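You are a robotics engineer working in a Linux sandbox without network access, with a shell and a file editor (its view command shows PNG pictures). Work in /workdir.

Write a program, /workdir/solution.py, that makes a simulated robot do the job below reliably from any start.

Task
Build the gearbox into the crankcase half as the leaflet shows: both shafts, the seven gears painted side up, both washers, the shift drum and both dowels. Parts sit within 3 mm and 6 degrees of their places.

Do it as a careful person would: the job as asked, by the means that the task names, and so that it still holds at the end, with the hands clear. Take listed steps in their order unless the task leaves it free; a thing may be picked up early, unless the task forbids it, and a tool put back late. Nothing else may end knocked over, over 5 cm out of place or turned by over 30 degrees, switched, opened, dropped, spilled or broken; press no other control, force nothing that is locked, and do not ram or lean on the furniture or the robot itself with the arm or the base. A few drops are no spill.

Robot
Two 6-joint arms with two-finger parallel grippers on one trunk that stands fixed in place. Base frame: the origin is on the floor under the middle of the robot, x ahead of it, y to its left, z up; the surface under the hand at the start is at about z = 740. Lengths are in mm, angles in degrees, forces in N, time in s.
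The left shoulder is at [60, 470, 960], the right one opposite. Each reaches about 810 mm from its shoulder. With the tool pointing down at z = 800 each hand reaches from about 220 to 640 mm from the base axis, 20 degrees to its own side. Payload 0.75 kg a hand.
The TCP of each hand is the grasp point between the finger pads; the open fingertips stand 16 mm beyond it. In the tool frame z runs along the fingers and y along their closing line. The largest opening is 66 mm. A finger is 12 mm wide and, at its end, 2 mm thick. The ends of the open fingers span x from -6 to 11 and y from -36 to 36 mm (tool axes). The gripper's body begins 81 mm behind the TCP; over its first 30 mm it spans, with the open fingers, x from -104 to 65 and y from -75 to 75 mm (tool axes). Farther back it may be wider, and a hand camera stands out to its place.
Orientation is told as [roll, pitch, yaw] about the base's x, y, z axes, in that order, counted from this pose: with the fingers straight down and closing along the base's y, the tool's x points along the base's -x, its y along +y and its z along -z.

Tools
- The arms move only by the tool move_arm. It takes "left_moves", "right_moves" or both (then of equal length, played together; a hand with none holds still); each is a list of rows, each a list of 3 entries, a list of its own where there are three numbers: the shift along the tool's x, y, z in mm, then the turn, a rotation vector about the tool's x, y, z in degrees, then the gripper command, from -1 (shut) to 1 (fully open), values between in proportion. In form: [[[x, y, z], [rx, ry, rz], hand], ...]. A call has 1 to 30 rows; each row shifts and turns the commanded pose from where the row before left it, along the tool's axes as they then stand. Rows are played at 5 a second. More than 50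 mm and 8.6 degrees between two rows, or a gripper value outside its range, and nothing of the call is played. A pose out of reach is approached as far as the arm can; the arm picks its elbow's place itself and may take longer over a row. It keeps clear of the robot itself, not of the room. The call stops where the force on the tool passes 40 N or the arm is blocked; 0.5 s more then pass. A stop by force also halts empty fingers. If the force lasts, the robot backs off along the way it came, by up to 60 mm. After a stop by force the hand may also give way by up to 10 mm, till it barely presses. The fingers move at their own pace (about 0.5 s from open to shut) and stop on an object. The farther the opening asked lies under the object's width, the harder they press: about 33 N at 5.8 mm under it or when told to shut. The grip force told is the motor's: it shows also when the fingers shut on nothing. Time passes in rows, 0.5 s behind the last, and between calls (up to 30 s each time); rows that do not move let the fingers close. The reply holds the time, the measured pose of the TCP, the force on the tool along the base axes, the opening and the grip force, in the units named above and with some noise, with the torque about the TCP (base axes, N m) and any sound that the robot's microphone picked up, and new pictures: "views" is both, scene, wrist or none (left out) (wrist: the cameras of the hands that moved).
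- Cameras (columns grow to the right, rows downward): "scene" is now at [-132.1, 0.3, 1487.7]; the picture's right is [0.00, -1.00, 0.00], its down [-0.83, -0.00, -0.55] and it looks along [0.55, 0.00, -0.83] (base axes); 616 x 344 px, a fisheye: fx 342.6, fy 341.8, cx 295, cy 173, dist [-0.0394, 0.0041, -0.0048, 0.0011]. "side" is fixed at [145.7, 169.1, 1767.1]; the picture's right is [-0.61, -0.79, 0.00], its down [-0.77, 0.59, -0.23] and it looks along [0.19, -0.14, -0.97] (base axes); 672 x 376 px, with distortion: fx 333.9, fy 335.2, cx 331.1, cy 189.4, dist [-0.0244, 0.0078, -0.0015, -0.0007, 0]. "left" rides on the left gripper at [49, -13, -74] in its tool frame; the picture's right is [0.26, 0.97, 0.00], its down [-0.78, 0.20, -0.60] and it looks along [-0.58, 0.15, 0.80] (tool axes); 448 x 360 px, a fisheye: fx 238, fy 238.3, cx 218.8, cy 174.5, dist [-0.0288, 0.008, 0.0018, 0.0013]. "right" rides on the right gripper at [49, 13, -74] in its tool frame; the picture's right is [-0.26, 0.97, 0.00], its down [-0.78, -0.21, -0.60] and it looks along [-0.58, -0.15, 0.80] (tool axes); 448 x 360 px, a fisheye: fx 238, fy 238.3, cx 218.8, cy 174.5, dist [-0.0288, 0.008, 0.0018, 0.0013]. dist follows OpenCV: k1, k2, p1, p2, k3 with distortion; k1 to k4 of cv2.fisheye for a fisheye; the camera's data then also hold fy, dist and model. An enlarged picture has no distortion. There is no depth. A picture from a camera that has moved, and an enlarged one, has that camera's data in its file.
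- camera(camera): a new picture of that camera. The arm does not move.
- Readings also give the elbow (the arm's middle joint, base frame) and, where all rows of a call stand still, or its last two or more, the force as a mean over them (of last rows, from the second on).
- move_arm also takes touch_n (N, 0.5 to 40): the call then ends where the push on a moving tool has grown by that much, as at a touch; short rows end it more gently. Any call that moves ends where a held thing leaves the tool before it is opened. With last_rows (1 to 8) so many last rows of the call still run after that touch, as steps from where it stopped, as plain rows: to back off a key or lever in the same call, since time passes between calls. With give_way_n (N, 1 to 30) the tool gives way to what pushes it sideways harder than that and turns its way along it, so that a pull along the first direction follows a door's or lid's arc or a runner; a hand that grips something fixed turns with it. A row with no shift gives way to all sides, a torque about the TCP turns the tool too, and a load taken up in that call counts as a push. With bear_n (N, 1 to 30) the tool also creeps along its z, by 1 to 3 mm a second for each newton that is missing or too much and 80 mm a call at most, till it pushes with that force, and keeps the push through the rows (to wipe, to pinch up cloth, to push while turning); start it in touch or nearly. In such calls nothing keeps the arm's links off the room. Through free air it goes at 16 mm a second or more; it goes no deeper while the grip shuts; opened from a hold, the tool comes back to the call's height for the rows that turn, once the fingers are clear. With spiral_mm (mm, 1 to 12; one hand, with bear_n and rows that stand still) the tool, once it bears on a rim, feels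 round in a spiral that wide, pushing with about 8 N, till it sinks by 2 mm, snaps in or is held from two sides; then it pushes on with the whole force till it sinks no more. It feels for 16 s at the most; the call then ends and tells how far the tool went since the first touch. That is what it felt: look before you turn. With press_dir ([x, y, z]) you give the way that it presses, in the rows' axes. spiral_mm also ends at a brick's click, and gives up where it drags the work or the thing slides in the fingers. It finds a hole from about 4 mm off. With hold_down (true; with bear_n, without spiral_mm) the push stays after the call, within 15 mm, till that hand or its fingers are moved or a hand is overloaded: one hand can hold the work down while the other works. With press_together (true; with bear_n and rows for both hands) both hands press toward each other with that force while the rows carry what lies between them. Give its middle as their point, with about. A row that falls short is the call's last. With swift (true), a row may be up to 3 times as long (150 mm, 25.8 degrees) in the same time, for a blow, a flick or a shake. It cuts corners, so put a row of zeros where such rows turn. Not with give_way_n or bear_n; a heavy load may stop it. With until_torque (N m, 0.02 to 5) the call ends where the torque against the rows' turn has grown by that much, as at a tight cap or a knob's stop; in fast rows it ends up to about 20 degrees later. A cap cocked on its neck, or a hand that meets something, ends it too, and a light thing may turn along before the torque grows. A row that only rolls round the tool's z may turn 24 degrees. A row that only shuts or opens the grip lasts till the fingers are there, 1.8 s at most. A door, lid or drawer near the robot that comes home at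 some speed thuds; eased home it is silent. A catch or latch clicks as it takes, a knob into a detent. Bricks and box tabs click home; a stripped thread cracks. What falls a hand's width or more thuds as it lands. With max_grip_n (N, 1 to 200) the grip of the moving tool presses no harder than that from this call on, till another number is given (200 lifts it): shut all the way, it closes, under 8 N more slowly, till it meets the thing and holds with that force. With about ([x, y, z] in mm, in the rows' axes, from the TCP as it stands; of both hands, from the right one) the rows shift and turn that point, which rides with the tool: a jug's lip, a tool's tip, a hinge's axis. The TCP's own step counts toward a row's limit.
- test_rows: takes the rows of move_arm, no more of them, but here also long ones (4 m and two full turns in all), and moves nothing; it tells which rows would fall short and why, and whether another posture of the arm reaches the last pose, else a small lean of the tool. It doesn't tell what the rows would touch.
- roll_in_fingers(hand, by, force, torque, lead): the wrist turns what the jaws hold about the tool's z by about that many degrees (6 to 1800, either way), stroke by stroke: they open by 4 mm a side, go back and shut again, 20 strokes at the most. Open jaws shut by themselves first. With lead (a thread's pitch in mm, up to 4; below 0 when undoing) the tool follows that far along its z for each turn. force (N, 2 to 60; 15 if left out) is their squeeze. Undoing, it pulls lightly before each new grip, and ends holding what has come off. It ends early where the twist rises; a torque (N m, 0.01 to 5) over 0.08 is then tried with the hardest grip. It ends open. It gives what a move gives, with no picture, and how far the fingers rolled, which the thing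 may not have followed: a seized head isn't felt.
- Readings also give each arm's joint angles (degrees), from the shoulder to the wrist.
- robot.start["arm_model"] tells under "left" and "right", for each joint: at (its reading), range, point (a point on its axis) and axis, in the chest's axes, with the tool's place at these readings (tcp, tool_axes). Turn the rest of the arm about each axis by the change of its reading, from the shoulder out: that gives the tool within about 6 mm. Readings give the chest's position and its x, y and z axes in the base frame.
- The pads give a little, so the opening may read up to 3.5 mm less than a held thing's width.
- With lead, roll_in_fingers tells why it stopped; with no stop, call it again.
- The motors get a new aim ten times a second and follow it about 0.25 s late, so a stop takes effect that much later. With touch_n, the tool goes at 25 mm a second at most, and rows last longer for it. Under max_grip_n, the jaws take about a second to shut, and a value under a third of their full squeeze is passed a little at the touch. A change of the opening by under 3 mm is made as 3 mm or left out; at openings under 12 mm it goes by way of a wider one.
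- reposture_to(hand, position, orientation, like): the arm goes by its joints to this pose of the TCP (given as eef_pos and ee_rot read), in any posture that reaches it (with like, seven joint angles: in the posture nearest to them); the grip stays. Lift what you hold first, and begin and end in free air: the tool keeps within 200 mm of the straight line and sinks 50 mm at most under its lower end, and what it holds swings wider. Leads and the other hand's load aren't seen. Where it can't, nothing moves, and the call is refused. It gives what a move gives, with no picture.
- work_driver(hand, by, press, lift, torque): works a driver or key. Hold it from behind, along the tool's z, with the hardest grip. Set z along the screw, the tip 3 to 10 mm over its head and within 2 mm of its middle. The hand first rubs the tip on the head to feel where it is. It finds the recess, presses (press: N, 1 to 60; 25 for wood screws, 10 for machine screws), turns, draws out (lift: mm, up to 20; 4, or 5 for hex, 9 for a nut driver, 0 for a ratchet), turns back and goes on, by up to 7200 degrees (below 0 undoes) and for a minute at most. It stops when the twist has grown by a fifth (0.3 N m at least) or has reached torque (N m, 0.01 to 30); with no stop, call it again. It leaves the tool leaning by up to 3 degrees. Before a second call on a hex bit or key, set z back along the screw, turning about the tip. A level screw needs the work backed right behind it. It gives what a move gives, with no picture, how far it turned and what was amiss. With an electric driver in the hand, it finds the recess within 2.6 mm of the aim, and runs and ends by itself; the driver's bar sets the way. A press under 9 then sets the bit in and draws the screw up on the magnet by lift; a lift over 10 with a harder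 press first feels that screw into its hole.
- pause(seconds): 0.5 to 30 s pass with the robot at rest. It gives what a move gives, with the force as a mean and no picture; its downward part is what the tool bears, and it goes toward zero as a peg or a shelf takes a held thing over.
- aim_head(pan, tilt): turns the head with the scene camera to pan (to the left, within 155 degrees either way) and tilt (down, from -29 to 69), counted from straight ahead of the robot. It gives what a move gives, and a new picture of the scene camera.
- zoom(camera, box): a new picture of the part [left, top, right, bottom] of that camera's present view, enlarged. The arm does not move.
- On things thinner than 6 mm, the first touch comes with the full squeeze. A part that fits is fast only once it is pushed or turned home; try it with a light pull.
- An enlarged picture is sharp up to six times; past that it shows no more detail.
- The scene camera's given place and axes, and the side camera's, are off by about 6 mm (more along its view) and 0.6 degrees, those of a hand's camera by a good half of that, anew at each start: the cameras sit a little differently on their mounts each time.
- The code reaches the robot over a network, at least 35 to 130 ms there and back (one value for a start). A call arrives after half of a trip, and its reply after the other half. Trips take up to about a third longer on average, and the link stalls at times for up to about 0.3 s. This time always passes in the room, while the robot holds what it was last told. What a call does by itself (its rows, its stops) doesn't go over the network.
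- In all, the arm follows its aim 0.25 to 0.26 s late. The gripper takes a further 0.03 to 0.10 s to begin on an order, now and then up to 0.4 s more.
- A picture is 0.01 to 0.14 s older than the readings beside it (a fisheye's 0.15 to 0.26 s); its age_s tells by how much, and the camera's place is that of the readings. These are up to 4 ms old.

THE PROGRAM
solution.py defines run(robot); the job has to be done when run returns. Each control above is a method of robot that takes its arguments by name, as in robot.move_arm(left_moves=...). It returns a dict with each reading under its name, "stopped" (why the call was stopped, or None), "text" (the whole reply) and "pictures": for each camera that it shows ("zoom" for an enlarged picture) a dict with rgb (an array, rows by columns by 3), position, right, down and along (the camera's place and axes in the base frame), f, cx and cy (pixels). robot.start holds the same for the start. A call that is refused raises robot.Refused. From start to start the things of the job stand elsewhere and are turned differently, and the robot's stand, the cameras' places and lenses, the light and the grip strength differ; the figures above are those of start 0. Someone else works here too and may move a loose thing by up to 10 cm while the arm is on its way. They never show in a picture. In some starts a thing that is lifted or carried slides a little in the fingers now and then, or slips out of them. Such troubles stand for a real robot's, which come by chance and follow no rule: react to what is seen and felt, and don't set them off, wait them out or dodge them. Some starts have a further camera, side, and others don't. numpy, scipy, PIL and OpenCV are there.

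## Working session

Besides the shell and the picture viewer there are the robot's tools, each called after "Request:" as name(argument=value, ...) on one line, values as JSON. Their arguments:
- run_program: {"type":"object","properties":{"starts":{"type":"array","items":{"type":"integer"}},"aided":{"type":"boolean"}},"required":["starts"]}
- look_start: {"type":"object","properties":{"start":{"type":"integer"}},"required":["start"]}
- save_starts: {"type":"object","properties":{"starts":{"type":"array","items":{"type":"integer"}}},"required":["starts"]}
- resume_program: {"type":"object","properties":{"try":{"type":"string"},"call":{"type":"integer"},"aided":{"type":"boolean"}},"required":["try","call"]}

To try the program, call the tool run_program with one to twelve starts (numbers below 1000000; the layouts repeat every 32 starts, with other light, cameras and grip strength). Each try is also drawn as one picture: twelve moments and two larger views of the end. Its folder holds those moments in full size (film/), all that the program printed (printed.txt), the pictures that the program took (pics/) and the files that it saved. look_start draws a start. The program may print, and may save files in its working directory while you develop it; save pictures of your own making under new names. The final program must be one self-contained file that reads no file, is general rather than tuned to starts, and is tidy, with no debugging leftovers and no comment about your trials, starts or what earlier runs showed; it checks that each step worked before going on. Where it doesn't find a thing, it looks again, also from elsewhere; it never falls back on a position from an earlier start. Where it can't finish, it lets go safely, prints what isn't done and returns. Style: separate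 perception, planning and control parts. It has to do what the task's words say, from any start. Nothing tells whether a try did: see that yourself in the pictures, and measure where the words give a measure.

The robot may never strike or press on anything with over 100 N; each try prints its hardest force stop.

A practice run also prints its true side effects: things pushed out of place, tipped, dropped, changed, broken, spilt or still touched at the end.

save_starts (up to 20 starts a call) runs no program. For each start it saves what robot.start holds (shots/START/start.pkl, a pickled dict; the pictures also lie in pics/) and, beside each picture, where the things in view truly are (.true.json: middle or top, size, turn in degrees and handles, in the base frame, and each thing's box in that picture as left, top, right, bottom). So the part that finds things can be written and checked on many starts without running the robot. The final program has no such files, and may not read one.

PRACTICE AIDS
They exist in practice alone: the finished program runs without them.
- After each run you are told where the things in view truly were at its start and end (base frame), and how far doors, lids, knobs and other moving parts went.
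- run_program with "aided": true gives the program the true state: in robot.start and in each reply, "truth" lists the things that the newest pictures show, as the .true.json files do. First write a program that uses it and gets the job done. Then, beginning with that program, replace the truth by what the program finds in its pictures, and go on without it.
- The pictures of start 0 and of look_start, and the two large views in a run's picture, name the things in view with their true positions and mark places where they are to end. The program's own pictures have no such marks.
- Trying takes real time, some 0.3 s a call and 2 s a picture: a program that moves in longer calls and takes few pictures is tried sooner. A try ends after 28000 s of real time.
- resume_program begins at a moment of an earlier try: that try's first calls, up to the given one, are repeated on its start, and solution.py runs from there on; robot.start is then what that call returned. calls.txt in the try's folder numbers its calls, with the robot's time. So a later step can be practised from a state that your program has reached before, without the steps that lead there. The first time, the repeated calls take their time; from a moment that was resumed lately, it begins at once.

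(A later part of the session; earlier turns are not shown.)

```bash
cd /workdir && cat src/30_perception.py src/32_partfit.py
```

```text
# ======================================================================================
# Perception
# ======================================================================================

def sample(image, pixels):
    """The image's values at these (column, row) places, interpolated."""
    flat = pixels.reshape(-1, 2).astype(np.float32)
    padded = np.vstack([flat, np.zeros((1024 - len(flat) % 1024, 2), np.float32)]).reshape(-1, 1024, 2)
    values = cv2.remap(image, padded, None, cv2.INTER_LINEAR, borderMode=cv2.BORDER_CONSTANT)
    return values.reshape((-1,) + image.shape[2:])[:len(flat)].reshape(pixels.shape[:-1] + image.shape[2:])


def stated_pose(picture):
    """The camera's pose in the base frame, as the robot states it."""
    u, _, vt = np.linalg.svd(np.column_stack([picture["right"], picture["down"], picture["along"]]))
    return Pose(picture["position"], u @ vt)


def edge_strength(slope, contrast):
    """How much of a change of colour goes the expected way."""
    signed = np.maximum(*((slope * contrast[..., k, :]).sum(-1) for k in (0, 1)))
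    return np.where(contrast.any((-2, -1)), signed, norm(slope, axis=-1))


class View:
    """A picture, plain (fisheye) or enlarged (no distortion), and the pose it was taken from."""

    def __init__(self, picture, pose, balance=1.0, blockers=()):
        self.rgb = (picture["rgb"] * balance).astype(np.float32)
        self.hsv = cv2.cvtColor(cv2.GaussianBlur(self.rgb, (0, 0), 0.6), cv2.COLOR_RGB2HSV)
        self.rgb *= 170 / max(np.percentile(self.rgb[::4, ::4].mean(2), 97), 90)
        self.pose = pose
        self.blockers = list(blockers)
        self.focal = np.array([picture["f"], picture.get("fy", picture["f"])])
        self.centre = np.array([picture["cx"], picture["cy"]])
        self.fisheye = picture["dist"] if picture.get("model") == "fisheye" else None
        self.size = np.array(self.rgb.shape[1::-1])
        self.slopes, self.tints = {}, {}

    def stretch(self, angle):
        return np.polyval([*self.fisheye[::-1], 1], angle * angle)

    def pixels(self, local):
        """Where points in the camera's own frame appear."""
        if self.fisheye is None:
            return local[..., :2] / np.maximum(local[..., 2:], 1e-3) * self.focal + self.centre
        off_axis = np.hypot(local[..., 0], local[..., 1]) + 1e-9
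        angle = np.arctan2(off_axis, local[..., 2])
        return local[..., :2] * (angle * self.stretch(angle) / off_axis)[..., None] * self.focal + self.centre

    def project(self, points):
        return self.pixels(self.pose.local(points))

    def rays(self, pixels):
        flat = (np.asarray(pixels, float) - self.centre) / self.focal
        if self.fisheye is None:
            return unit(np.concatenate([flat, np.ones_like(flat[..., :1])], -1)) @ self.pose.R.T
        angle = bent = norm(flat, axis=-1, keepdims=True)
        for _ in range(8):
            angle = bent / self.stretch(angle)
        return np.concatenate([unit(flat) * np.sin(angle), np.cos(angle)], -1) @ self.pose.R.T

    def on_level(self, pixels, z):
        rays = self.rays(pixels)
        return self.pose.p + rays * ((z - self.pose.p[2]) / rays[..., 2])[..., None]

    def framed(self, points, border=4):
        local = self.pose.local(points)
        pixels = self.pixels(local)
        inside = ((pixels > border) & (pixels < self.size - 1 - border)).all(-1)
        return inside & (local[..., 2] > 0.55 * norm(local, axis=-1))

    def sees(self, points):
        seen = self.framed(points)
        for blocker in self.blockers:
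            seen[seen] = ~blocker.hides(points[seen], self.pose.p)
        return seen

    def scale(self, point):
        """Pixels a millimetre at this point."""
        return self.focal[0] / norm(point - self.pose.p)

    def normals(self, edges):
        """Where the edge points appear, and the direction across each edge in the picture."""
        pixels = self.project(edges.points)
        tangent = self.project(edges.points + edges.tangents * 0.1) - pixels
        across = self.project(edges.points + edges.across * 0.1) - pixels
        normal = unit(tangent[:, ::-1] * [-1, 1])
        return pixels, normal * np.where((normal * across).sum(1) < 0, -1, 1)[:, None]

    def edge_offsets(self, pixels, normal, contrast, reach):
        """How far along its normal each edge lies from where it is expected, and whether it shows."""
        steps = np.arange(-reach - 1.5, reach + 1.6, 0.5)
        line = pixels[:, None] + normal[:, None] * steps[:, None]
        sideways = (normal[:, ::-1] * [-1, 1])[:, None]
        colours = sum(sample(self.rgb, line + sideways * k) for k in (-1, 0, 1)) / 3
        slope = gaussian_filter1d(colours, 1.3, axis=1, order=1) * 2 / math.sqrt(3)
        strength = edge_strength(slope, contrast[:, None])
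        inner = strength[:, 1:-1]
        peaks = (inner > strength[:, :-2]) & (inner >= strength[:, 2:])
        merit = np.where(peaks, np.minimum(inner, 20) * np.exp(-0.7 * (steps[1:-1] / reach) ** 2), 0)
        best, rows = merit.argmax(1) + 1, np.arange(len(pixels))
        before, top, after = (strength[rows, best + k] for k in (-1, 0, 1))
        offsets = steps[best] + 0.25 * (before - after) / np.minimum(before - 2 * top + after, -1e-6)
        return offsets, (merit.max(1) > 0) & (top > 3.5) & (np.abs(offsets) <= reach)

    def tint(self, colours):
        """A picture that is 1 where one of these colours shows, else 0."""
        if colours not in self.tints:
            self.tints[colours] = np.any([colour.shows(self.hsv) for colour in colours], 0).astype(np.float32)
        return self.tints[colours]

    def agreement(self, pixels, normal, contrast, blur):
        """From 0 to 1, how well the picture shows edges with these normals at these places."""
        if blur not in self.slopes:
            smooth = cv2.GaussianBlur(self.rgb, (0, 0), blur)
            self.slopes[blur] = [cv2.Sobel(smooth, cv2.CV_32F, dx, 1 - dx) for dx in (1, 0)]
        right, down = (sample(slope, pixels) for slope in self.slopes[blur])
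        x, y = normal.T.astype(np.float32)[..., None]
        across, along = right * x + down * y, down * x - right * y
        strength = np.maximum(edge_strength(across, unit(contrast).astype(np.float32)), 0)
        askew = norm(along, axis=-1) * np.sqrt(strength / (norm(across, axis=-1) + 1e-3))
        return (strength / (np.hypot(strength, askew) + 45 / blur)) ** 2


@dataclass
class Fit:
    """A pose that was fitted to pictures, and how many of the expected edge points agree."""
    pose: Pose
    information: np.ndarray
    matched: int
    expected: int

    @property
    def share(self):
        return self.matched / (self.expected + 8)

    @property
    def evidence(self):
        return self.matched - 0.3 * (self.expected - self.matched)


def stiffness(*spreads):
    return np.diag(1 / np.square(np.array(spreads, float)))


def align(views, outline, guess, prior, reaches):
    """Moves a thing from the guessed pose till its edges meet those in the pictures.

    outline(view, pose) gives the thing's edges that the view can see. prior is the information
    matrix of the guess, and reaches are the search widths of the rounds, in pixels."""
    pose, information, matched, expected = guess, np.zeros((6, 6)), 0, 0
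    for reach in reaches:
        rows, misses, expected = [np.zeros((0, 6))], [np.zeros(0)], 0
        for view in views:
            edges = outline(view, pose)
            if len(edges) < 3:
                continue
            coarseness = np.clip(view.scale(pose.p if norm(pose.p - view.pose.p) > 1 else CASE_MIDDLE) / 2.5, 1, 2)
            pixels, normal = view.normals(edges)
            offsets, found = view.edge_offsets(pixels, normal, edges.contrast, reach * coarseness)
            gain = np.column_stack([((view.project(edges.points + step) - pixels) * normal).sum(1) / 0.05
                                    for step in np.eye(3) * 0.05])
            rows.append(np.hstack([gain, np.cross(edges.points - pose.p, gain) * RAD])[found] / coarseness)
            misses.append(offsets[found] / coarseness)
            expected += len(edges)
        rows, misses = np.vstack(rows), np.concatenate(misses)
        change, pull = np.zeros(6), prior @ pose.change_to(guess)
        for width in (0.8, 0.6, 0.4, 0.4, 0.4):
            weights = 2.5 / (1 + ((misses - rows @ change) / (reach * width)) ** 2) ** 2
            information = rows.T @ (rows * weights[:, None])
            change = np.linalg.solve(information + prior, rows.T @ (weights * misses) + pull)
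        pose = pose.nudged(change)
        matched = int((np.abs(misses - rows @ change) < 0.8).sum())
    return Fit(pose, information, matched, expected)


def distinct_best(scores, places, spacing, count):
    """Indices of the best scores whose places lie at least `spacing` apart."""
    chosen, scores = [], np.array(scores, float)
    while len(chosen) < count and np.isfinite(scores.max(initial=-np.inf)):
        chosen.append(scores.argmax())
        scores[norm(places - places[chosen[-1]], axis=1) < spacing] = -np.inf
    return chosen


def locate_camera(views, prior, reaches=(5, 3, 2, 2)):
    """The true pose of the camera that took these views, from the crankcase's edges in them."""
    camera = views[0].pose
    edges = Edges.join([CASE_EDGES])
    seen = {id(view): edges[view.sees(edges.points)].placed(Pose(-camera.p)) for view in views}
    fit = align(views, lambda view, pose: seen[id(view)].placed(pose), Pose(camera.p), prior, reaches)
    fit.pose = Pose(camera.p) @ fit.pose.inverse() @ camera
    return fit


def box_round(view, points, least):
    """A square of the picture, within its frame, that holds these points."""
    pixels = view.project(points)
    low, high = pixels.min(0), pixels.max(0)
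    half = min(max((high - low).max() / 2 + 6, least), view.size.min() / 2 - 1)
    middle = np.clip((low + high) / 2, half, view.size - 1 - half)
    return [int(v) for v in (*(middle - half), *(middle + half))]


def white_balance(view):
    """The gains of red, green and blue that give the crankcase's floor its usual grey."""
    floor = grid([-45, -30, 30, 45], [-60, -40, -20, 0], [CASE_FLOOR_Z])
    floor = floor[view.sees(floor)]
    if len(floor) < 4:
        return np.ones(3)
    colours = sample(cv2.blur(view.rgb, (3, 3)), view.project(floor)) + 1
    return np.array([1.05, 1, 0.95]) / np.median(colours / colours[:, 1:2], 0)


def search_camera(view, prior):
    """Like locate_camera, for a camera that may be turned by several degrees."""
    camera = view.pose
    edges = CASE_EDGES[view.sees(CASE_EDGES.points)][::2]
    if len(edges) < 20:
        return Fit(camera, np.zeros((6, 6)), 0, 0)
    turns = grid(np.arange(-8, 8.1, 0.8), np.arange(-8, 8.1, 0.8), np.arange(-8, 8.1, 2))
    matrices = Rotation.from_rotvec(turns, degrees=True).as_matrix()
    pixels = view.pixels(camera.local(edges.points) @ matrices)
    scores = view.agreement(pixels, view.normals(edges)[1], edges.contrast, 1.5).sum(1)
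    fits = []
    for k in distinct_best(scores, turns[:, :2], 1.5, 4):
        view.pose = Pose(camera.p, camera.R @ matrices[k])
        for reaches in ((8, 6, 4), (4, 3, 2, 2)):
            fit = locate_camera([view], prior, reaches)
            view.pose = fit.pose
        fits.append(fit)
    view.pose = camera
    return max(fits, key=lambda fit: fit.matched)


def find_case(view):
    """The bench frame in the base frame, from a view whose pose is given in the base frame."""
    step, camera = 2.5, view.pose
    xs, ys = np.arange(150, 900, step), np.arange(-600, 600, step)
    pixels = view.project(grid(xs, ys, [RIM_Z])).reshape(len(xs), len(ys), 2)
    plan = cv2.GaussianBlur(sample(view.rgb.mean(2), pixels), (0, 0), 1.2)
    slopes = np.stack([cv2.Sobel(plan, cv2.CV_32F, k, 1 - k) for k in (0, 1)])
    slopes /= norm(slopes, axis=0) + 40
    rim = CASE_EDGES[CASE_EDGES.points[:, 2] > RIM_Z - 1]
    scores, places = [], []
    for yaw in range(0, 360, 4):
        edges = rim.placed(Pose(R=about_z(yaw)))
        kernels = np.zeros((2, 121, 121), np.float32)
        i, j = np.round(edges.points[:, :2] / step).astype(int).T + 60
        kernels[:, i, j] = (edges.across[:, :2] * np.sign(edges.contrast[:, 0, :1])).T
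        score = sum(cv2.filter2D(s, -1, k, borderType=cv2.BORDER_CONSTANT) for s, k in zip(slopes, kernels))
        i, j = np.unravel_index(score.argmax(), score.shape)
        scores.append(score[i, j])
        places.append((xs[i], ys[j], yaw))
    fits = []
    for k in distinct_best(scores, np.array(places), 6, 6):
        guess = Pose((*places[k][:2], 0), about_z(places[k][2]))
        fits.append(align([view], lambda v, pose: CASE_EDGES.placed(pose), guess,
                          stiffness(30, 30, 0.01, 0.001, 0.001, 5), (4, 3, 2, 1.5, 1.5)))
    return max(fits, key=lambda fit: fit.matched)


class ArmModel:
    """Where an arm's tool and camera truly are for given joint readings.

    It learns 17 numbers from pictures of the crankcase: the joints' offsets, the place and lean
    of the arm's foot, and the camera's seat on the gripper."""
    PRIOR = stiffness(*[2.5] * 6, 15, 15, 4, 0.3, 0.3, 4, 4, 4, 0.4, 0.4, 0.4)
    SCATTER = np.array([0.35, 0.35, 0.35, 0.08, 0.08, 0.08])

    def __init__(self, hand, base, mount):
        self.hand, self.stated_mount = hand, mount
        self.stated_foot = base @ Pose(shoulder(hand))
        self.sightings = []
        self.fingers = Pose()
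        self.covariance = np.linalg.inv(self.PRIOR)
        self.adopt(np.zeros(17))

    def adopt(self, numbers):
        self.numbers, self.offsets = numbers, numbers[:6]
        self.foot = self.stated_foot.nudged(np.append(numbers[6:11], 0))
        self.base = self.foot @ Pose(-shoulder(self.hand))
        self.mount = self.stated_mount.nudged(numbers[11:])

    def gripper(self, q):
        return self.base @ forward(self.hand, q + self.offsets)[0]

    def tool(self, q):
        return self.gripper(q) @ self.fingers

    def camera(self, q):
        return self.gripper(q) @ self.mount

    def joints(self, tool):
        return inverse(self.hand, self.base.inverse() @ tool @ self.fingers.inverse()) - self.offsets

    def jacobian(self, q, point):
        """How a point that rides with the tool moves and turns for a degree of each joint."""
        _, axes, pivots = forward(self.hand, q + self.offsets)
        axes = axes @ self.base.R.T
        return np.hstack([np.cross(axes, point - self.base.apply(pivots)) * RAD, axes]).T

    def sensitivity(self, q):
        tool = self.gripper(q)
        eye = tool.apply(self.mount.p)
        level = np.eye(3)[:2]
        lean = np.hstack([np.cross(level, eye - self.foot.p) * RAD, level]).T
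        return np.hstack([self.jacobian(q, eye), np.eye(6)[:, :3], lean, np.kron(np.eye(2), tool.R)])

    def doubt(self, q):
        """Covariance of the camera's predicted pose."""
        H = self.sensitivity(q)
        return H @ self.covariance @ H.T + np.diag(self.SCATTER**2) * 4

    def learn(self, q, fit):
        """Takes in a sighting. Those from postures near the newest one count most."""
        self.sightings.append((q, fit))
        weights = []
        for q_then, seen in self.sightings:
            scatter = np.diag((self.SCATTER * min(1, 0.2 + np.abs(q_then - q).max() / 12)) ** 2)
            weights.append(np.linalg.solve(np.eye(6) + seen.information @ scatter, seen.information))
        for _ in range(3 if len(self.sightings) < 12 else 1):
            normal, pull = self.PRIOR.copy(), -self.PRIOR @ self.numbers
            for (q_then, seen), weight in zip(self.sightings, weights):
                H, miss = self.sensitivity(q_then), self.camera(q_then).change_to(seen.pose)
                if len(self.sightings) >= 12 and q_then is not q:
                    weight = weight / (1 + miss @ weight @ miss / 60)
                normal += H.T @ weight @ H
                pull += H.T @ weight @ miss
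            self.covariance = np.linalg.inv(normal)
            self.adopt(self.numbers + self.covariance @ pull)


def visible_edges(shape, view, pose):
    edges = shape.edges(pose.local(view.pose.p), view.scale(pose.p)).placed(pose)
    return edges[view.sees(edges.points)]


def part_prior(pose, pivot, axes, shifts, tilts):
    """Information about a part's pose: spreads along and about these axes, round a pivot."""
    lever = pivot - pose.p
    carry = np.eye(6)
    carry[:3, 3:] = np.cross(np.eye(3), lever).T * RAD
    own = np.kron(np.eye(2), axes.T) @ carry
    spin = np.concatenate([np.zeros(3), pose.axis])
    return own.T @ stiffness(*shifts, *tilts) @ own + np.outer(spin, spin) * 4


def fit_part(views, shape, guess, prior, reaches=(4, 3, 2, 1.5, 1.5)):
    return align(views, lambda view, pose: visible_edges(shape, view, pose), guess, prior, reaches)


def likely_poses(view, shape, poses, spacing, count):
    """Those of these poses, which must differ little as seen from the camera, that look best."""
    places, turns = np.array([pose.p for pose in poses]), np.array([pose.R for pose in poses])
    centre = poses[norm(places - places.mean(0), axis=1).argmin()]
    edges = shape.edges(centre.local(view.pose.p), view.scale(centre.p))
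    normal = view.normals(edges.placed(centre))[1]
    points = edges.points @ turns.transpose(0, 2, 1) + places[:, None]
    blur = float(np.clip(round(view.scale(centre.p) * spacing * 0.7), 1, 9))
    seen = view.sees(centre.apply(edges.points))
    scores = (view.agreement(view.project(points), normal, edges.contrast, blur) * seen).sum(1)
    ends = np.hstack([places, places + turns[:, :, 2] * shape.length])
    return [poses[k] for k in distinct_best(scores, ends, 3 * spacing, count)]


def measure_resting(views, shape, guess, span):
    """The pose of a part that rests within `span` of the guess, at about its height and tilt."""
    level, on_mat = abs(guess.axis[2]) > 0.999, guess.apply(shape.hull)[:, 2].min() < MAT_Z + 2
    tilt = 0.3 if level and on_mat else 1.5 if level or shape.length > 50 else 4
    lift = 0.5 if level and on_mat else 1.0 if level or on_mat else 2.5
    spacing = max(0.7, span / 16)
    shifts = np.arange(-round(span / spacing), round(span / spacing) + 1) * spacing
    poses = [guess.shifted(shift) for shift in grid(shifts, shifts, [0])]
    fits = []
    for pose in likely_poses(views[0], shape, poses, spacing, 3):
        prior = part_prior(pose, pose.apply(shape.middle), np.eye(3), (5, 5, lift), (tilt, tilt, 5))
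        fits.append(fit_part(views, shape, pose, prior))
    return max(fits, key=lambda fit: fit.share)


def measure_seated(views, shape, seat):
    """The pose of a part in or on this seat. It may have stuck on its way down."""
    fits = []
    poses = [seat.pose.raised(height) for height in np.arange(-2, seat.depth + 3)]
    for pose in [seat.pose] + likely_poses(views[0], shape, poses, 1.0, 2):
        prior = part_prior(pose, pose.p, np.eye(3), (0.7, 0.7, 2), (1, 1, 5))
        fits.append(fit_part(views, shape, pose, prior))
    return max(fits, key=lambda fit: fit.share + 0.1 * (fit is fits[0]))


def slid_poses(view, shape, tool, guess, slack, swings=(0,)):
    """The likely poses of a held part that may have slid by the slack and turned by one of the swings."""
    steps, grip = np.linspace(-1, 1, 11), Pose(tool.apply(PINCH), tool.R)
    lever = max(shape.length / 2, shape.radius)
    changes = grid(steps * slack, [0], steps * slack, steps[::2] * min(slack / lever / RAD, 6))
    held, likely = grip.inverse() @ guess, [guess]
    for swung in swings:
        poses = [grip @ Pose(change[:3], about_y(swung + change[3])) @ held for change in changes]
        likely += likely_poses(view, shape, poses, slack / 5, 3 if swung == 0 else 1)
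    return likely


def measure_held(view, shape, tool, guess, starts):
    """The pose of a part between the fingers, fitted from these starts. The nearer the guess, the likelier."""
    def worth(fit):
        moved = norm(fit.pose.apply(shape.hull) - guess.apply(shape.hull), axis=1).max()
        return fit.evidence - min(8, (moved / 2) ** 2) - angle_between(fit.pose.axis, guess.axis) / 4

    priors = [part_prior(pose, tool.apply(PINCH), tool.R, (2, 0.8, 2), (0.5, 3, 0.5)) for pose in starts]
    return max((fit_part([view], shape, pose, prior) for pose, prior in zip(starts, priors)), key=worth)
```

```bash
cd /workdir && cat src/34_finder.py
```

```text
@dataclass(eq=False)
class Sighting:
    """A pose in which a view seems to show a part. The merit runs from 0 to 1."""
    pose: Pose
    merit: float


def leanings(tilts, step=30):
    """Turns of a part whose axis leans by each of these angles, in directions all round."""
    return [about_z(way) @ about_y(tilt) for tilt in tilts for way in range(0, 360 if tilt % 180 else 1, step)]


UPRIGHT = leanings([0])


def resting_turns(shape, tumbled):
    """Groups of the turns in which a part is looked for. One that may have tumbled can lie any way."""
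    if shape is DOWEL:
        return [UPRIGHT] + [leanings([90], 15)[:12]] * tumbled
    if shape.slender:
        usual = [UPRIGHT, leanings([90], 15), leanings([18], 40)]
        if not tumbled:
            return usual if shape is DRUM else []
        return usual + [leanings([40, 60, 75], 20), leanings([105, 120], 20)]
    slight = [UPRIGHT, leanings([17, 30], 40)]
    if not tumbled:
        return slight if shape is WASHER else [UPRIGHT]
    turned_over = [leanings([180]), leanings([90, 110, 130], 24), leanings([150, 165], 40)]
    return slight + [leanings([50, 70], 24)] + turned_over * (shape is not WASHER)


def lowered(relief, shape, R, places):
    """Where a part with this turn comes to rest when its middle is lowered over these places.

    Also tells whether it would stay so: one that leans must be propped up beyond its middle."""
    hull = (shape.hull - shape.middle) @ R.T
    hull = hull[np.argsort(hull[:, 2])]
    underside = hull[np.unique(np.round(hull[:, :2] / 5) @ [1, 1000], return_index=True)[1]]
    points = places[:, None] * [1, 1, 0] + underside
    heights = (relief.height(points, -2) - underside[:, 2]).max(1)
    steady = np.ones(len(places), bool)
    if 0.3 < abs(R[2, 2]) < 0.99:
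        beyond = underside[:, :2] @ underside[0, :2] < 0
        steady = (relief.height(points[:, beyond], 3) - underside[beyond, 2]).max(1) > heights - 2.5
    return places * [1, 1, 0] + UP * heights[:, None] - R @ shape.middle, steady


def wariness(pose):
    """How much it speaks against a part that its colour goes on round it; the crankcase is of steel too."""
    return 0.3 if pose.p[2] > BOARD_Z + 15 else 0.7


def sweep(view, relief, shape, R, places, spacing):
    """The part's origins, with this turn, over places near one another, and how well the view shows each."""
    origins, steady = lowered(relief, shape, R, places)
    origins = origins[steady]
    if len(origins) == 0:
        return origins, np.zeros(0)
    middle = Pose(np.median(origins, 0), R)
    eye = middle.local(view.pose.p)
    side = shape.aspect(eye)

    def share(points):
        return sample(view.tint(side.colours), view.project(origins[:, None] + points @ R.T)).sum(1) / max(len(points), 1)

    scores = share(side.marks_seen(eye))
    origins, scores = origins[scores > 0.4], scores[scores > 0.4]
    edges = shape.features(eye) if len(origins) else []
    if len(edges) < 3:
        return origins[:0], scores[:0]
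    edges = edges[::max(1, len(edges) // 45)]
    normal = view.normals(edges.placed(middle))[1]
    blur = int(np.clip(round(view.scale(middle.p) * spacing * 0.5), 1, 5))
    agreement = view.agreement(view.project(origins[:, None] + edges.points @ R.T), normal, edges.contrast, blur)
    return origins, (scores - wariness(middle) * share(shape.halo(eye))) * all_round(agreement, normal)


def all_round(values, normal):
    """The mean of these values of edge points, made less if the edges that face some way fall behind."""
    weights = np.maximum(normal @ circle(6)[:, :2].T, 0) ** 4
    weights = weights[:, weights.sum(0) > 1]
    return 0.65 * values.mean(-1) + 0.35 * (values @ (weights / weights.sum(0))).min(-1, initial=1)


def candidates(view, relief, shape, turns, places, spacing):
    """The few poses in which the view most likely shows the part, resting over one of these places."""
    side = shape.aspect(turns[0][2] * 1000)
    height = (side.marks @ turns[0][2]).mean() - (shape.hull @ turns[0][2]).min()
    spots = places * [1, 1, 0] + UP * (relief.height(places, -2) + height)[:, None]
    spots = spots[view.framed(spots)]
    if len(spots) == 0:
        return []
    window = int(2.4 * norm(side.marks[:, :2], axis=1).max() * view.scale(spots.mean(0))) + 1
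    filled = sample(cv2.blur(view.tint(side.colours), (window, window)), view.project(spots))
    spots = spots[filled > (0.15 if shape.bore else 0.45)]
    spots = spots[view.sees(spots + UP * shape.length / 5)]
    cell_of = np.floor(spots[:, :2] / 50) @ [1, 1000]
    scores, poses = [], []
    for cell in np.unique(cell_of):
        for R in turns:
            origins, score = sweep(view, relief, shape, R, spots[cell_of == cell], spacing)
            for k in distinct_best(score, origins, 6, 2):
                scores.append(score[k])
                poses.append(Pose(origins[k], R))
    ends = np.array([[*pose.p, *pose.along(max(shape.length, 20))] for pose in poses])
    return [poses[k] for k in distinct_best(scores, ends, 7, 4)]


def sharpened(view, relief, shape, pose):
    """The best pose near this one, for a part that lies or leans."""
    places = pose.apply(shape.middle) + grid(range(-5, 6), range(-5, 6), [0])
    level, best = unit(np.cross(UP, pose.axis)), (0, pose)
    flat = shape.slender and abs(pose.axis[2]) < 0.2
    for yaw, tilt in grid([-6, -3, 0, 3, 6], [0]) if flat else grid(np.array([-8, 0, 8]) / norm(pose.axis[:2]) ** 0.5, [-5, 0, 5]):
        R = about_z(yaw) @ turn(level * tilt) @ pose.R
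        origins, scores = sweep(view, relief, shape, R, places, 1)
        if scores.max(initial=0) > best[0]:
            best = (scores.max(), Pose(origins[scores.argmax()], R))
    return best[1]


def fit_resting(view, relief, shape, pose):
    """Fits the part to the view, keeping it on what it rests on."""
    lean = 0.3 if abs(pose.axis[2]) > 0.999 else 1.5 if shape.length > 50 else 6
    if lean > 1 and shape is not WASHER:
        pose = sharpened(view, relief, shape, pose)
    for reaches in ((5, 4, 3), (2, 1.5, 1.5)):
        prior = part_prior(pose, pose.apply(shape.middle), np.eye(3), (5, 5, 1), (lean, lean, 6))
        fit = fit_part([view], shape, pose, prior, reaches)
        middle = fit.pose.apply(shape.middle)
        sink = lowered(relief, shape, fit.pose.R, middle[None])[0][0, 2] - fit.pose.p[2]
        pose = fit.pose.shifted((middle - view.pose.p) * np.clip(sink, -4, 4) / (middle - view.pose.p)[2])
    fit.pose = pose
    return fit


def likeness(view, shape, pose):
    """From 0 to 1, how much of the part's edges and colour the view shows in this pose."""
    def share(points):
        points = pose.apply(points)
        tints = sample(view.tint(side.colours), view.project(points[view.sees(points)]))
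        return tints.sum() / (len(tints) + 0.1)

    eye = pose.local(view.pose.p)
    side, whole = shape.aspect(eye), shape.features(eye, view.scale(pose.p)).placed(pose)
    edges = whole[view.sees(whole.points)]
    if len(edges) < 3:
        return 0.0
    pixels, normal = view.normals(edges)
    coarseness = max(1, view.scale(pose.p) / 2.5)
    near = pixels + normal * (np.array([-0.7, 0, 0.7]) * coarseness)[:, None, None]
    agreement = view.agreement(near, normal, edges.contrast, min(2, round(coarseness))).max(0)
    shown = all_round(np.clip((agreement - 0.1) / 0.25, 0, 1), normal) * len(edges)
    colour = share(side.marks_seen(eye)) - wariness(pose) * share(shape.halo(eye))
    return shown / (0.3 * len(edges) + 0.7 * len(whole) + 10) * np.clip(colour / 0.7, 0, 1)


def merit(view, shape, fit):
    """From 0 to 1, how sure it is that the view shows the part as it was fitted."""
    return math.sqrt(fit.share * likeness(view, shape, fit.pose))


def handicap(shape, pose):
    """What is taken off the merit of a pose in which a part seldom comes to rest."""
    height, upness = pose.apply(shape.hull)[:, 2].min() - MAT_Z, pose.axis[2]
    doubt = 0.03 * (abs(upness) < 0.999) + height / 1000
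    if not shape.slender and abs(upness) < 0.55:
        doubt += 0.05 + height / 250
    if not shape.slender and upness < -0.55:
        doubt += 0.2 if shape is GEARS["white"] else 0.05
    return doubt


def sightings(view, relief, shape, turns, places, spacing):
    """Where the view seems to show a part with one of these turns, resting over one of these places."""
    fits = [fit_resting(view, relief, shape, pose) for pose in candidates(view, relief, shape, turns, places, spacing)]
    return [Sighting(fit.pose, merit(view, shape, fit) - handicap(shape, fit.pose)) for fit in fits
            if lowered(relief, shape, fit.pose.R, fit.pose.apply(shape.middle)[None])[1][0]]


def free_holes(relief, shape):
    return [hole for hole in RACK_HOLES.get(shape, []) if relief.height(hole.pose.p, 6) <= RACK_Z + 0.1]


def open_seats(parts, shape):
    """The seats in the crankcase that a part of this shape may have fallen into, and the shafts it may be on."""
    seats = {}
    for part in parts:
        carrier = part.seat.carrier
        if not part.fitted and (carrier.fitted and shape.bore > 8 if carrier else part.shape is shape):
            seats.setdefault(carrier or part, part.seat)
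    return list(seats.values())


def search(views, bench, parts, shape, wanted, tumbled):
    """Sightings of parts of this shape in views that are all from one place, the best first.

    The known parts are left out. wanted(places) tells which places to try. Most parts are
    looked for upright only, unless they may have tumbled."""
    spacing = 1.0 if shape is DOWEL else 3.0 if shape.length > 50 else 2.0
    relief, eye = bench.with_parts(parts), views[0].pose.p
    places = grid(np.arange(*MAT[:2], spacing), np.arange(*MAT[2:], spacing), [0])
    places = places[wanted(places) & (relief.height(places, 2) == bench.height(places, 2))]
    found = []
    for view in views:
        def shown(seats):
            return [seat for seat in seats if wanted(seat.pose.p) and view.framed(seat.pose.apply(shape.middle))]

        for hole in shown(free_holes(relief, shape)):
            found.append(Sighting(hole.pose, merit(view, shape, measure_resting([view], shape, hole.pose, 3))))
        for seat in shown(open_seats(parts, shape) * tumbled):
            fit = measure_seated([view], shape, seat)
            if shape is not WASHER or fit.pose.p[2] < seat.pose.p[2] + 4:
                found.append(Sighting(fit.pose, merit(view, shape, fit) + 0.1 * bool(seat.carrier)))
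        for turns in resting_turns(shape, tumbled):
            found += sightings(view, relief, shape, turns, places, spacing)
    best = []
    for sighting in sorted(found, key=lambda sighting: -sighting.merit):
        ray = sighting.pose.apply(shape.middle) - eye
        if all(norm(np.cross(ray, unit(other.pose.apply(shape.middle) - eye))) > shape.radius * 1.3 for other in best):
            trace("    sighting", round(sighting.merit, 2), sighting.pose.p, sighting.pose.axis) if sighting.merit > 0.3 else None
            best.append(sighting)
    return best


def least_merit(shape):
    """What a sighting of this shape needs to be believed."""
    return {WASHER: 0.58, DOWEL: 0.48, DRUM: 0.36, GEARS["white"]: 0.66}.get(shape, 0.55)


def find_leaflet(view):
    """The middle of the leaflet's foot, with x across the foot and away from the robot."""
    left, right = np.array([(0, LEAFLET_WIDTH / 2, 3), (0, -LEAFLET_WIDTH / 2, 3)])
    sides = [Edges.line(end, end + LEAFLET_SLOPE * 0.7, unit(end), -BRIGHTER, 12) for end in (left, right)]
    edges = Edges.join([Edges.line(left, right, -unit(LEAFLET_SLOPE), -BRIGHTER, 30), *sides])
    places = grid(np.arange(70, 330, 5), np.arange(-200, 200, 5), [MAT_Z])
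    best = (-1, None)
    for yaw in range(-24, 25, 2):
        turned = edges.placed(Pose(R=about_z(yaw)))
        normal = view.normals(turned.placed(Pose(places.mean(0))))[1]
        scores = view.agreement(view.project(places[:, None] + turned.points), normal, edges.contrast, 1).mean(1)
        if scores.max() > best[0]:
            best = (scores.max(), Pose(places[scores.argmax()], about_z(yaw)))

    def outline(_, pose):
        placed = edges.placed(pose)
        return placed[view.sees(placed.points)]

    return align([view], outline, best[1], stiffness(10, 10, 0.01, 0.001, 0.001, 3), (2, 1.5))
```

```bash
cd /workdir && cat src/40_planning.py
```

```text
# ======================================================================================
# Planning
# ======================================================================================

HOVER = 40.0
TRAVEL_Z = 845.0  # above any loose part
CARRY_Z = 815.0  # above the small ones and the crankcase
STEEPEST = 2.0
PARKED = np.array([-15.0, -28.0, 120.0, 0.0, 88.0, 0.0])
TILTS = (0, 7, -7, 14, -14, 20, -20, 26, -26, 32, -32, 38, -36, 44, -42, 50, -48, 56, -56)
LYING_TILTS = (70, -70, 90, -90, 108, -108, 120, -120, 130, -130)
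SPINS = Pose(np.zeros((72, 3)), np.array([about_z(angle) for angle in range(0, 360, 5)]))
CROWDING = {0: 7.0, 1.5: 3.0, 3: 1.0, 6: 0.25, 10: 0.08, 18: 0.0}  # cost of each clearance
AWKWARD = 1.5  # ways to take a part that cost this much more are tried only where the usual ones are poor


@dataclass
class Grasp:
    """A way to hold a part: its pose in the tool's frame, and how bad that is.

    The part is taken up with the closing line tipped by `roll`; it rights itself in the grip."""
    shape: Shape
    grip: Grip
    held: Pose
    cost: float = 0.0
    roll: float = 0.0


@dataclass
class Stance:
    """A pose of the tool at a part, the opening to come or go with, and how bad they are."""
    model: ArmModel
    grasp: Grasp
    tool: Pose
    opening: float
    cost: float


@dataclass
class Carry:
    """A plan to take a part up and to leave it in a seat. onward is the cost of what is left to do then."""
    take: Stance
    leave: Stance
    seat: Seat
    onward: float = 0.0

    @property
    def cost(self):
        return self.take.grasp.cost + self.take.cost + self.leave.cost + self.onward


def cost_of(option):
    return option.cost if option else np.inf


def tip_depth(tilt):
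    """How far the lowest corner of a fingertip lies under the pinch."""
    return (FINGERTIP - PINCH[2]) * math.cos(tilt * RAD) + 5.8 * abs(math.sin(tilt * RAD))


def grasps(shape, tilts):
    """The ways to hold a part with the tool at one of these tilts to its axis."""
    for tilt, grip in product(tilts, shape.grips):
        R = tool_turn(0, tilt).T
        if grip.ledge is None:
            held = Pose(PINCH - R[:, 2] * max(grip.height, tip_depth(tilt) + 1.2), R)
            cost = grip.cost
        else:
            held = Pose(PINCH - R[:, 2] * (grip.ledge + tip_depth(tilt)) + [np.clip(tilt / 5, -3, 3), 0, 0], R)
            cost = grip.cost + (tilt / 20) ** 2
        if not shape.contains(held.local(HOUSING_POINTS), 6).any():
            yield Grasp(shape, grip, held, cost)
            for offset in (-3, 3) * (shape is DOWEL):
                yield Grasp(shape, grip, held.shifted([offset, 0, 0]), cost + AWKWARD)
            for roll in (-20, -10, 10, 20):
                if grip.ledge is None and not shape.length > 50 and grip.width * abs(roll) * RAD < 7.5 - grip.cost:
                    yield Grasp(shape, grip, held, cost + AWKWARD + (roll / 14) ** 2, roll)


def usual_grasps(shape, pose):
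    """The ways to hold a part that has this pose. A dowel that lies in a tight place can be taken by its ends."""
    lying = resting_tilt(shape, pose) == 90
    by_ends = [Grasp(shape, Grip(10, 20), Pose(PINCH + [0, 10, rise], turn([90, 0, 0])), 3 + rise) for rise in (1, 3)]
    return [*grasps(shape, TILTS + LYING_TILTS * lying), *by_ends * (lying and shape is DOWEL)]


def gripper_clearance(relief, tool, opening, width):
    points = gripper_points(opening, width)
    return relief.clearance(tool.apply(points), np.clip((FINGERTIP - 6 - points[:, 2]) / 40, 0, 1))


def strain(q):
    """A cost that grows towards the joints' limits."""
    cramped = np.maximum(0, 1 - np.minimum(q - JOINT_LOW, JOINT_HIGH - q) / 16)
    stretched = np.maximum(0, 52 - q[..., 2]) / 22
    return (cramped**2).sum(-1) * 1.2 + stretched**2 + (q[..., 3] / 90) ** 2 + (q[..., 5] / 300) ** 2


def tools_round(pose, held):
    """The tool's poses all round the axis of a part that has this pose and is held like this."""
    level = np.cross(UP, pose.axis)
    level = pose.R.T @ (level if norm(level) > 0.05 else [0, 1, 0])
    closing = held.R[1]
    spin = (math.atan2(level[1], level[0]) - math.atan2(closing[1], closing[0])) / RAD
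    return pose @ Pose(R=about_z(spin)) @ SPINS @ held.inverse()


def best_stance(model, relief, grasp, tools, rise, gaps, near):
    """The best of these poses of the tool for an arm. It must also reach `rise` higher.

    gaps are the openings to try, on each side. near is a pose that it should not turn far from."""
    lean, roll = np.arccos(np.clip(-tools.axis[:, 2], -1, 1)) / RAD, np.abs(tools.R[:, 2, 1])
    tools, lean, roll = (values[(lean < 63) & (roll < 0.6)] for values in (tools, lean, roll))
    if len(lean) == 0:
        return None
    postures = np.array([model.joints(tools.raised(height)) for height in (0, rise)])
    costs = strain(postures).mean(0) + (lean / 34) ** 2 + 4 * roll
    if near:
        costs += np.minimum(1, Rotation.from_matrix(tools.R @ near.R.T).magnitude() / RAD / 30)
    usable = np.flatnonzero(within_limits(postures, 1.5).all(0))
    best = None
    for k, (rank, gap) in product(usable[np.argsort(costs[usable])], enumerate(gaps)):
        cost, opening = costs[k] + 0.4 * rank, min(OPEN, grasp.grip.width + 2 * gap)
        if cost < cost_of(best):
            cost += CROWDING.get(gripper_clearance(relief, tools[k], opening, grasp.grip.width), np.inf)
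            if cost < cost_of(best):
                best = Stance(model, grasp, tools[k], opening, cost)
    return best


def height_over_pinch(pose, grasp):
    """How far a part that has this pose and is held like this stands above the pinch."""
    return max(0, pose.apply(grasp.shape.hull)[:, 2].max() - pose.apply(grasp.held.local(PINCH))[2])


def pick_stance(model, relief, pose, grasp, near=None):
    """The best stance for taking a part up. The fingertips stay above what the part rests on."""
    rolled = Pose(PINCH, turn([grasp.roll, 0, 0])) @ Pose(-PINCH)
    tools = tools_round(pose, grasp.held) @ rolled
    if grasp.grip.ledge is None:
        tips = grid([-3.3, 8.3], np.array([-1, 1]) * (grasp.grip.width / 2 + 6), [FINGERTIP])
        lowest = tools.p[:, 2] + (tools.R[:, 2] @ tips.T).min(1)
        tools = tools.raised(np.clip(pose.apply(grasp.shape.hull)[:, 2].min() + 1 - lowest, 0, 4.5))
    gaps = [gap + abs(grasp.roll) / 10 for gap in grasp.grip.gaps]
    stance = best_stance(model, relief, grasp, tools, height_over_pinch(pose, grasp) + HOVER, gaps, near)
    if stance and grasp.shape is WASHER and pose.axis[2] > 0.99 and relief.height(pose.p, -10) > pose.p[2] - 2:
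        stance.cost += (angle_between(stance.tool.axis, -UP) / 5) ** 2
    return stance


def seat_stance(model, relief, seat, grasp, near=None):
    """The best stance for leaving a part in a seat.

    It may be let go of a little above its place, or on its way down a shaft. A washer may go on at a slant."""
    if seat.carrier:
        drops = {drop: drop / 20 for drop in (0, 4, 10, 20, 35, 50) if drop <= seat.depth - 10}
    else:
        drops = {0: 0, 2: 1, 4: 3} if seat.depth else {0: 0, 2: 1, 4: 3, 10: 15}
    slants = (0, 7, -7, 14, -14) if grasp.shape is WASHER else (0,)
    gaps = (3,) if seat.depth or grasp.shape is WASHER else (6, 3)
    best = None
    for extra, drop, slant in sorted((drops[d] + (s / 12) ** 2, d, s) for d, s in product(drops, slants)):
        if extra < cost_of(best):
            tools = tools_round(seat.pose.raised(drop), Pose(grasp.held.p, about_y(slant) @ grasp.held.R))
            stance = best_stance(model, relief, grasp, tools, seat.depth - drop + 25, gaps, near)
            if cost_of(stance) + extra < cost_of(best):
                best = replace(stance, cost=stance.cost + extra)
    return best


def ranked(stances):
    return sorted(filter(None, stances), key=lambda stance: stance.cost + stance.grasp.cost)


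def cheapest(stances, complete, limit):
    """The cheapest carry, under a limit, that complete(stance) makes of one of these ranked stances."""
    best = None
    for stance in stances:
        if stance.cost + stance.grasp.cost < min(limit, cost_of(best)):
            carry = complete(stance)
            if carry.take and carry.leave and carry.cost < min(limit, cost_of(best)):
                best = carry
    return best


def like_poses(shape, pose):
    """The poses that come to the same: either end of a lying dowel may be its top."""
    return [pose] + [pose @ Pose(UP * shape.length, about_y(180))] * bool(shape is DOWEL and abs(pose.axis[2]) < 0.7)


def resting_tilt(shape, pose):
    """The tilt at which a part that has this pose is best put down."""
    return 90 if shape.slender and abs(pose.axis[2]) < 0.7 else 0


def spare_seats(relief, shape, tilt):
    """Free places where a part can be put down at this tilt, the nearest to the case first."""
    if shape.length > 50 and tilt == 0:
        return free_holes(relief, shape)
    places, free = grid(np.arange(-185, 200, 11), np.arange(-280, 270, 15), [MAT_Z]), []
    for R in leanings([tilt]):
        hull = (shape.hull[::5] - shape.middle) @ R.T
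        under = places[:, None] + hull
        inside = (under[..., 0].min(1) > MAT[0] + 30) & (under[..., 1].max(1) < MAT[3] - 30)
        for place in places[inside & (relief.height(under, 18) <= MAT_Z).all(1)]:
            free.append(Pose(place - R @ shape.middle - UP * hull[:, 2].min(), R))
    nearness = [-norm(pose.apply(shape.middle) - CASE_MIDDLE) for pose in free]
    ends = np.array([[*pose.apply(shape.middle), *pose.axis * 80] for pose in free])
    return [Seat(free[k], free[k].p[2]) for k in distinct_best(nearness, ends, 55 if tilt == 90 else 28, 150)]


def plan_aside(takes, relief, seats, onward, limit=np.inf):
    """The cheapest carry from one of these ranked stances to one of these seats.

    onward(pose, limit) tells the cost of what is left to do with the part in that pose."""
    best = None
    for seat in seats if takes else []:
        limit, least = min(limit, cost_of(best) - 0.5), takes[0].cost + takes[0].grasp.cost
        rest = onward(seat.pose, limit - least)
        if least + rest < limit:
            best = cheapest(takes, lambda s: Carry(s, seat_stance(s.model, relief, seat, s.grasp), seat, rest),
                            limit) or best
    return best


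def plan_carry(models, relief, shape, pose, seat):
    """The next carry on a part's way to its seat: straight there, or to where another grasp can take over."""
    def straight_there(start, limit):
        return cheapest(leaves, lambda s: Carry(pick_stance(s.model, relief, start, s.grasp), s, seat), limit)

    def by_relay(start, limit):
        return 1.5 + cost_of(straight_there(start, min(limit - 1.5, fair_cost() + (12 if awkward else 4))))

    def fair_cost():
        return leaves[0].cost + 4 * bool(resting_tilt(shape, pose))

    if not shape.slender and pose.axis[2] < 0.35:
        return plan_righting(models, relief, shape, pose)
    options, leaves, takes, best = list(product(models, usual_grasps(shape, pose))), [], [], None
    for awkward in (False, True):
        batch = [(model, grasp) for model, grasp in options if (grasp.cost >= AWKWARD) == awkward]
        leaves = ranked(leaves + [seat_stance(model, relief, seat, grasp) for model, grasp in batch
                                  if not grasp.grip.ledge])
        if not leaves:
            continue
        best = straight_there(pose, cost_of(best)) or best
        if cost_of(best) > fair_cost() + 2.5:
            takes = ranked(takes + [pick_stance(model, relief, pose, grasp) for model, grasp in batch])
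            for tilt in {0, resting_tilt(shape, pose)}:
                able = [take for take in takes if abs(angle_between(take.grasp.held.axis, -UP) - tilt) < 60]
                best = plan_aside(able[:30], relief, spare_seats(relief, shape, tilt), by_relay, cost_of(best)) or best
        if cost_of(best) < fair_cost() + 4:
            break
    return best


def plan_righting(models, relief, shape, pose):
    """The next carry for a gear that is not painted side up: it is stood on its edge, and then laid down."""
    def takes(start, goal, most_lean):
        tilt = angle_between(start.axis, UP)
        tilts = [t for t in range(-174, 181, 6) if max(abs(abs(t) - tilt), abs(abs(t) - goal)) < most_lean]
        usual = [grasp for grasp in grasps(shape, tilts) if grasp.cost == 0]
        return ranked(pick_stance(model, relief, start, grasp) for model, grasp in product(models, usual))

    def onward(start, limit):
        tilt = round(angle_between(start.axis, UP))
        return tilt / 8 + (tilt / 8 < limit and min(map(cost_of, takes(start, max(0, tilt - 90), 50)), default=np.inf))

    best = None
    for goal in (0, 90, 180):
        best = plan_aside(takes(pose, goal, 57), relief, spare_seats(relief, shape, goal), onward, cost_of(best)) or best
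    return best


def plan_clearing(models, relief, part, clear_of, limit):
    """A carry that takes this part well away from a place; None if there is none under the limit."""
    options = product(models, usual_grasps(part.shape, part.pose))
    takes = ranked(pick_stance(model, relief, part.pose, grasp) for model, grasp in options)
    seats = spare_seats(relief, part.shape, resting_tilt(part.shape, part.pose))
    away = [seat for seat in seats if norm((seat.pose.apply(part.shape.middle) - clear_of)[:2]) > 80]
    return plan_aside(takes[:30], relief, away, lambda *_: 0, limit)


def straight(model, start, end, step=20.0):
    """Postures along a straight line of the tool, without the first; None if one is out of reach."""
    change = start.change_to(end)
    count = int(max(norm(change[:3]) / step, norm(change[3:]) / 5)) + 1
    postures = [model.joints(start.towards(end, (k + 1) / count)) for k in range(count)]
    return postures if within_limits(np.array(postures)).all() else None


def lifted(model, tool, level):
    """The tool's pose at a height of at least `level`, drawn in as far as reach demands."""
    inward = unit((model.foot.p - tool.p) * [1, 1, 0])
    for retreat in range(0, 130, 10):
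        pose = tool.raised(max(0, level - tool.p[2])).shifted(inward * retreat)
        if within_limits(model.joints(pose)):
            return pose
    return None


def route(model, relief, q_start, q_end, points, loaded):
    """Postures that take the tool up, across and down, clear of everything; None if there are none.

    points are those of the gripper and of what it holds, in the tool's frame. A loaded hand
    stays as low as it can, so that nothing falls far."""
    def least_height(pose):
        placed = pose.apply(points)
        floor = np.maximum(relief.height(placed, 18) + 18, CARRY_Z if loaded else TRAVEL_Z)
        return pose.p[2] + (floor - placed[:, 2]).max()

    count = int(np.abs((q_end - q_start) * [1, 1, 1, 0.4, 0.4, 0.25]).max() / 1.5) + 2
    way = [model.tool(q) for q in np.linspace(q_start, q_end, count)]
    start, end = way[0], way[-1]
    places = np.array([pose.p[:2] for pose in way])
    ramps = norm(places[:, None] - places, axis=2) * STEEPEST
    heights = np.array([pose.p[2] for pose in way])
    if loaded:
        heights[1:-1] = 0
    across = way
    for _ in range(5):
        heights = (np.maximum(heights, [least_height(pose) for pose in across]) - ramps).max(1)
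        across = [lifted(model, pose.raised(min(0, z - pose.p[2])), z) for pose, z in zip(way, heights)]
        if None in across:
            return None
        if all(pose.p[2] > least_height(pose) - 1 for pose in across):
            up, down = straight(model, start, across[0], 30), straight(model, end, across[-1], 30)
            if up is None or down is None:
                return None
            postures = [q_start, *up, *(model.joints(pose) for pose in across), *down[::-1], q_end]
            return thinned(postures)[1:]
    return None


def thinned(postures):
    """These postures without those that lie on the way between the others anyhow."""
    offsets = (np.array(postures) - postures[0]) * [1, 1, 1, 0.4, 0.4, 0.15]
    shares = np.clip(offsets @ offsets[-1] / (offsets[-1] @ offsets[-1] + 1e-9), 0, 1)
    strays = norm(offsets - shares[:, None] * offsets[-1], axis=1)
    worst = int(strays.argmax())
    if strays[worst] < 0.25:
        return [postures[0], postures[-1]]
    return thinned(postures[:worst + 1])[:-1] + thinned(postures[worst:])


def viewpoints(model, relief, target, distance, seed):
    """Postures from which the hand's camera sees the target from about this far."""
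    rng, points = np.random.default_rng(seed), gripper_points(OPEN)[::7]
    for _ in range(500):
        gaze = unit(circle(360)[rng.integers(360)] * rng.uniform(0, 1) - UP)
        R = swing(-UP, gaze) @ about_z(rng.uniform(0, 360)) @ FINGERS_DOWN @ about_y(rng.uniform(5, 20))
        tool = Pose(target - gaze * distance * rng.uniform(0.8, 1.2) - R @ model.mount.p, R)
        q = model.joints(tool)
        if within_limits(q, 8) and abs(q[3]) < 70:
            placed = tool.apply(points)
            if (placed[:, 2] > np.maximum(relief.height(placed, 18) + 35, CARRY_Z)).all():
                yield q


def survey_posture(model, relief, q_now):
    """The posture near at hand from which a picture of the crankcase tells most about the arm."""
    def gain(q):
        H = model.sensitivity(q) / model.SCATTER[:, None]
        return np.linalg.slogdet(np.eye(6) + H @ model.covariance @ H.T)[1] - np.abs(q - q_now).max() / 200

    postures = viewpoints(model, relief, CASE_MIDDLE, 260, len(model.sightings))
    return max((q for q in postures if model.tool(q).p[2] > 925), key=gain)


def lookout(model, relief, points, distance, slant, seed):
    """The cost of the best posture for a look down on these points at about this slant, and that posture."""
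    def cost(q):
        eye = model.camera(q).p
        return ((angle_between(eye - target, UP) - slant) / 15) ** 2 + strain(q) + 6 * relief.hides(points, eye).mean()

    target = points.mean(0)
    options = [(cost(q), q) for q in viewpoints(model, relief, target, distance, seed)]
    return min(options, key=lambda option: option[0], default=(np.inf, None))
```

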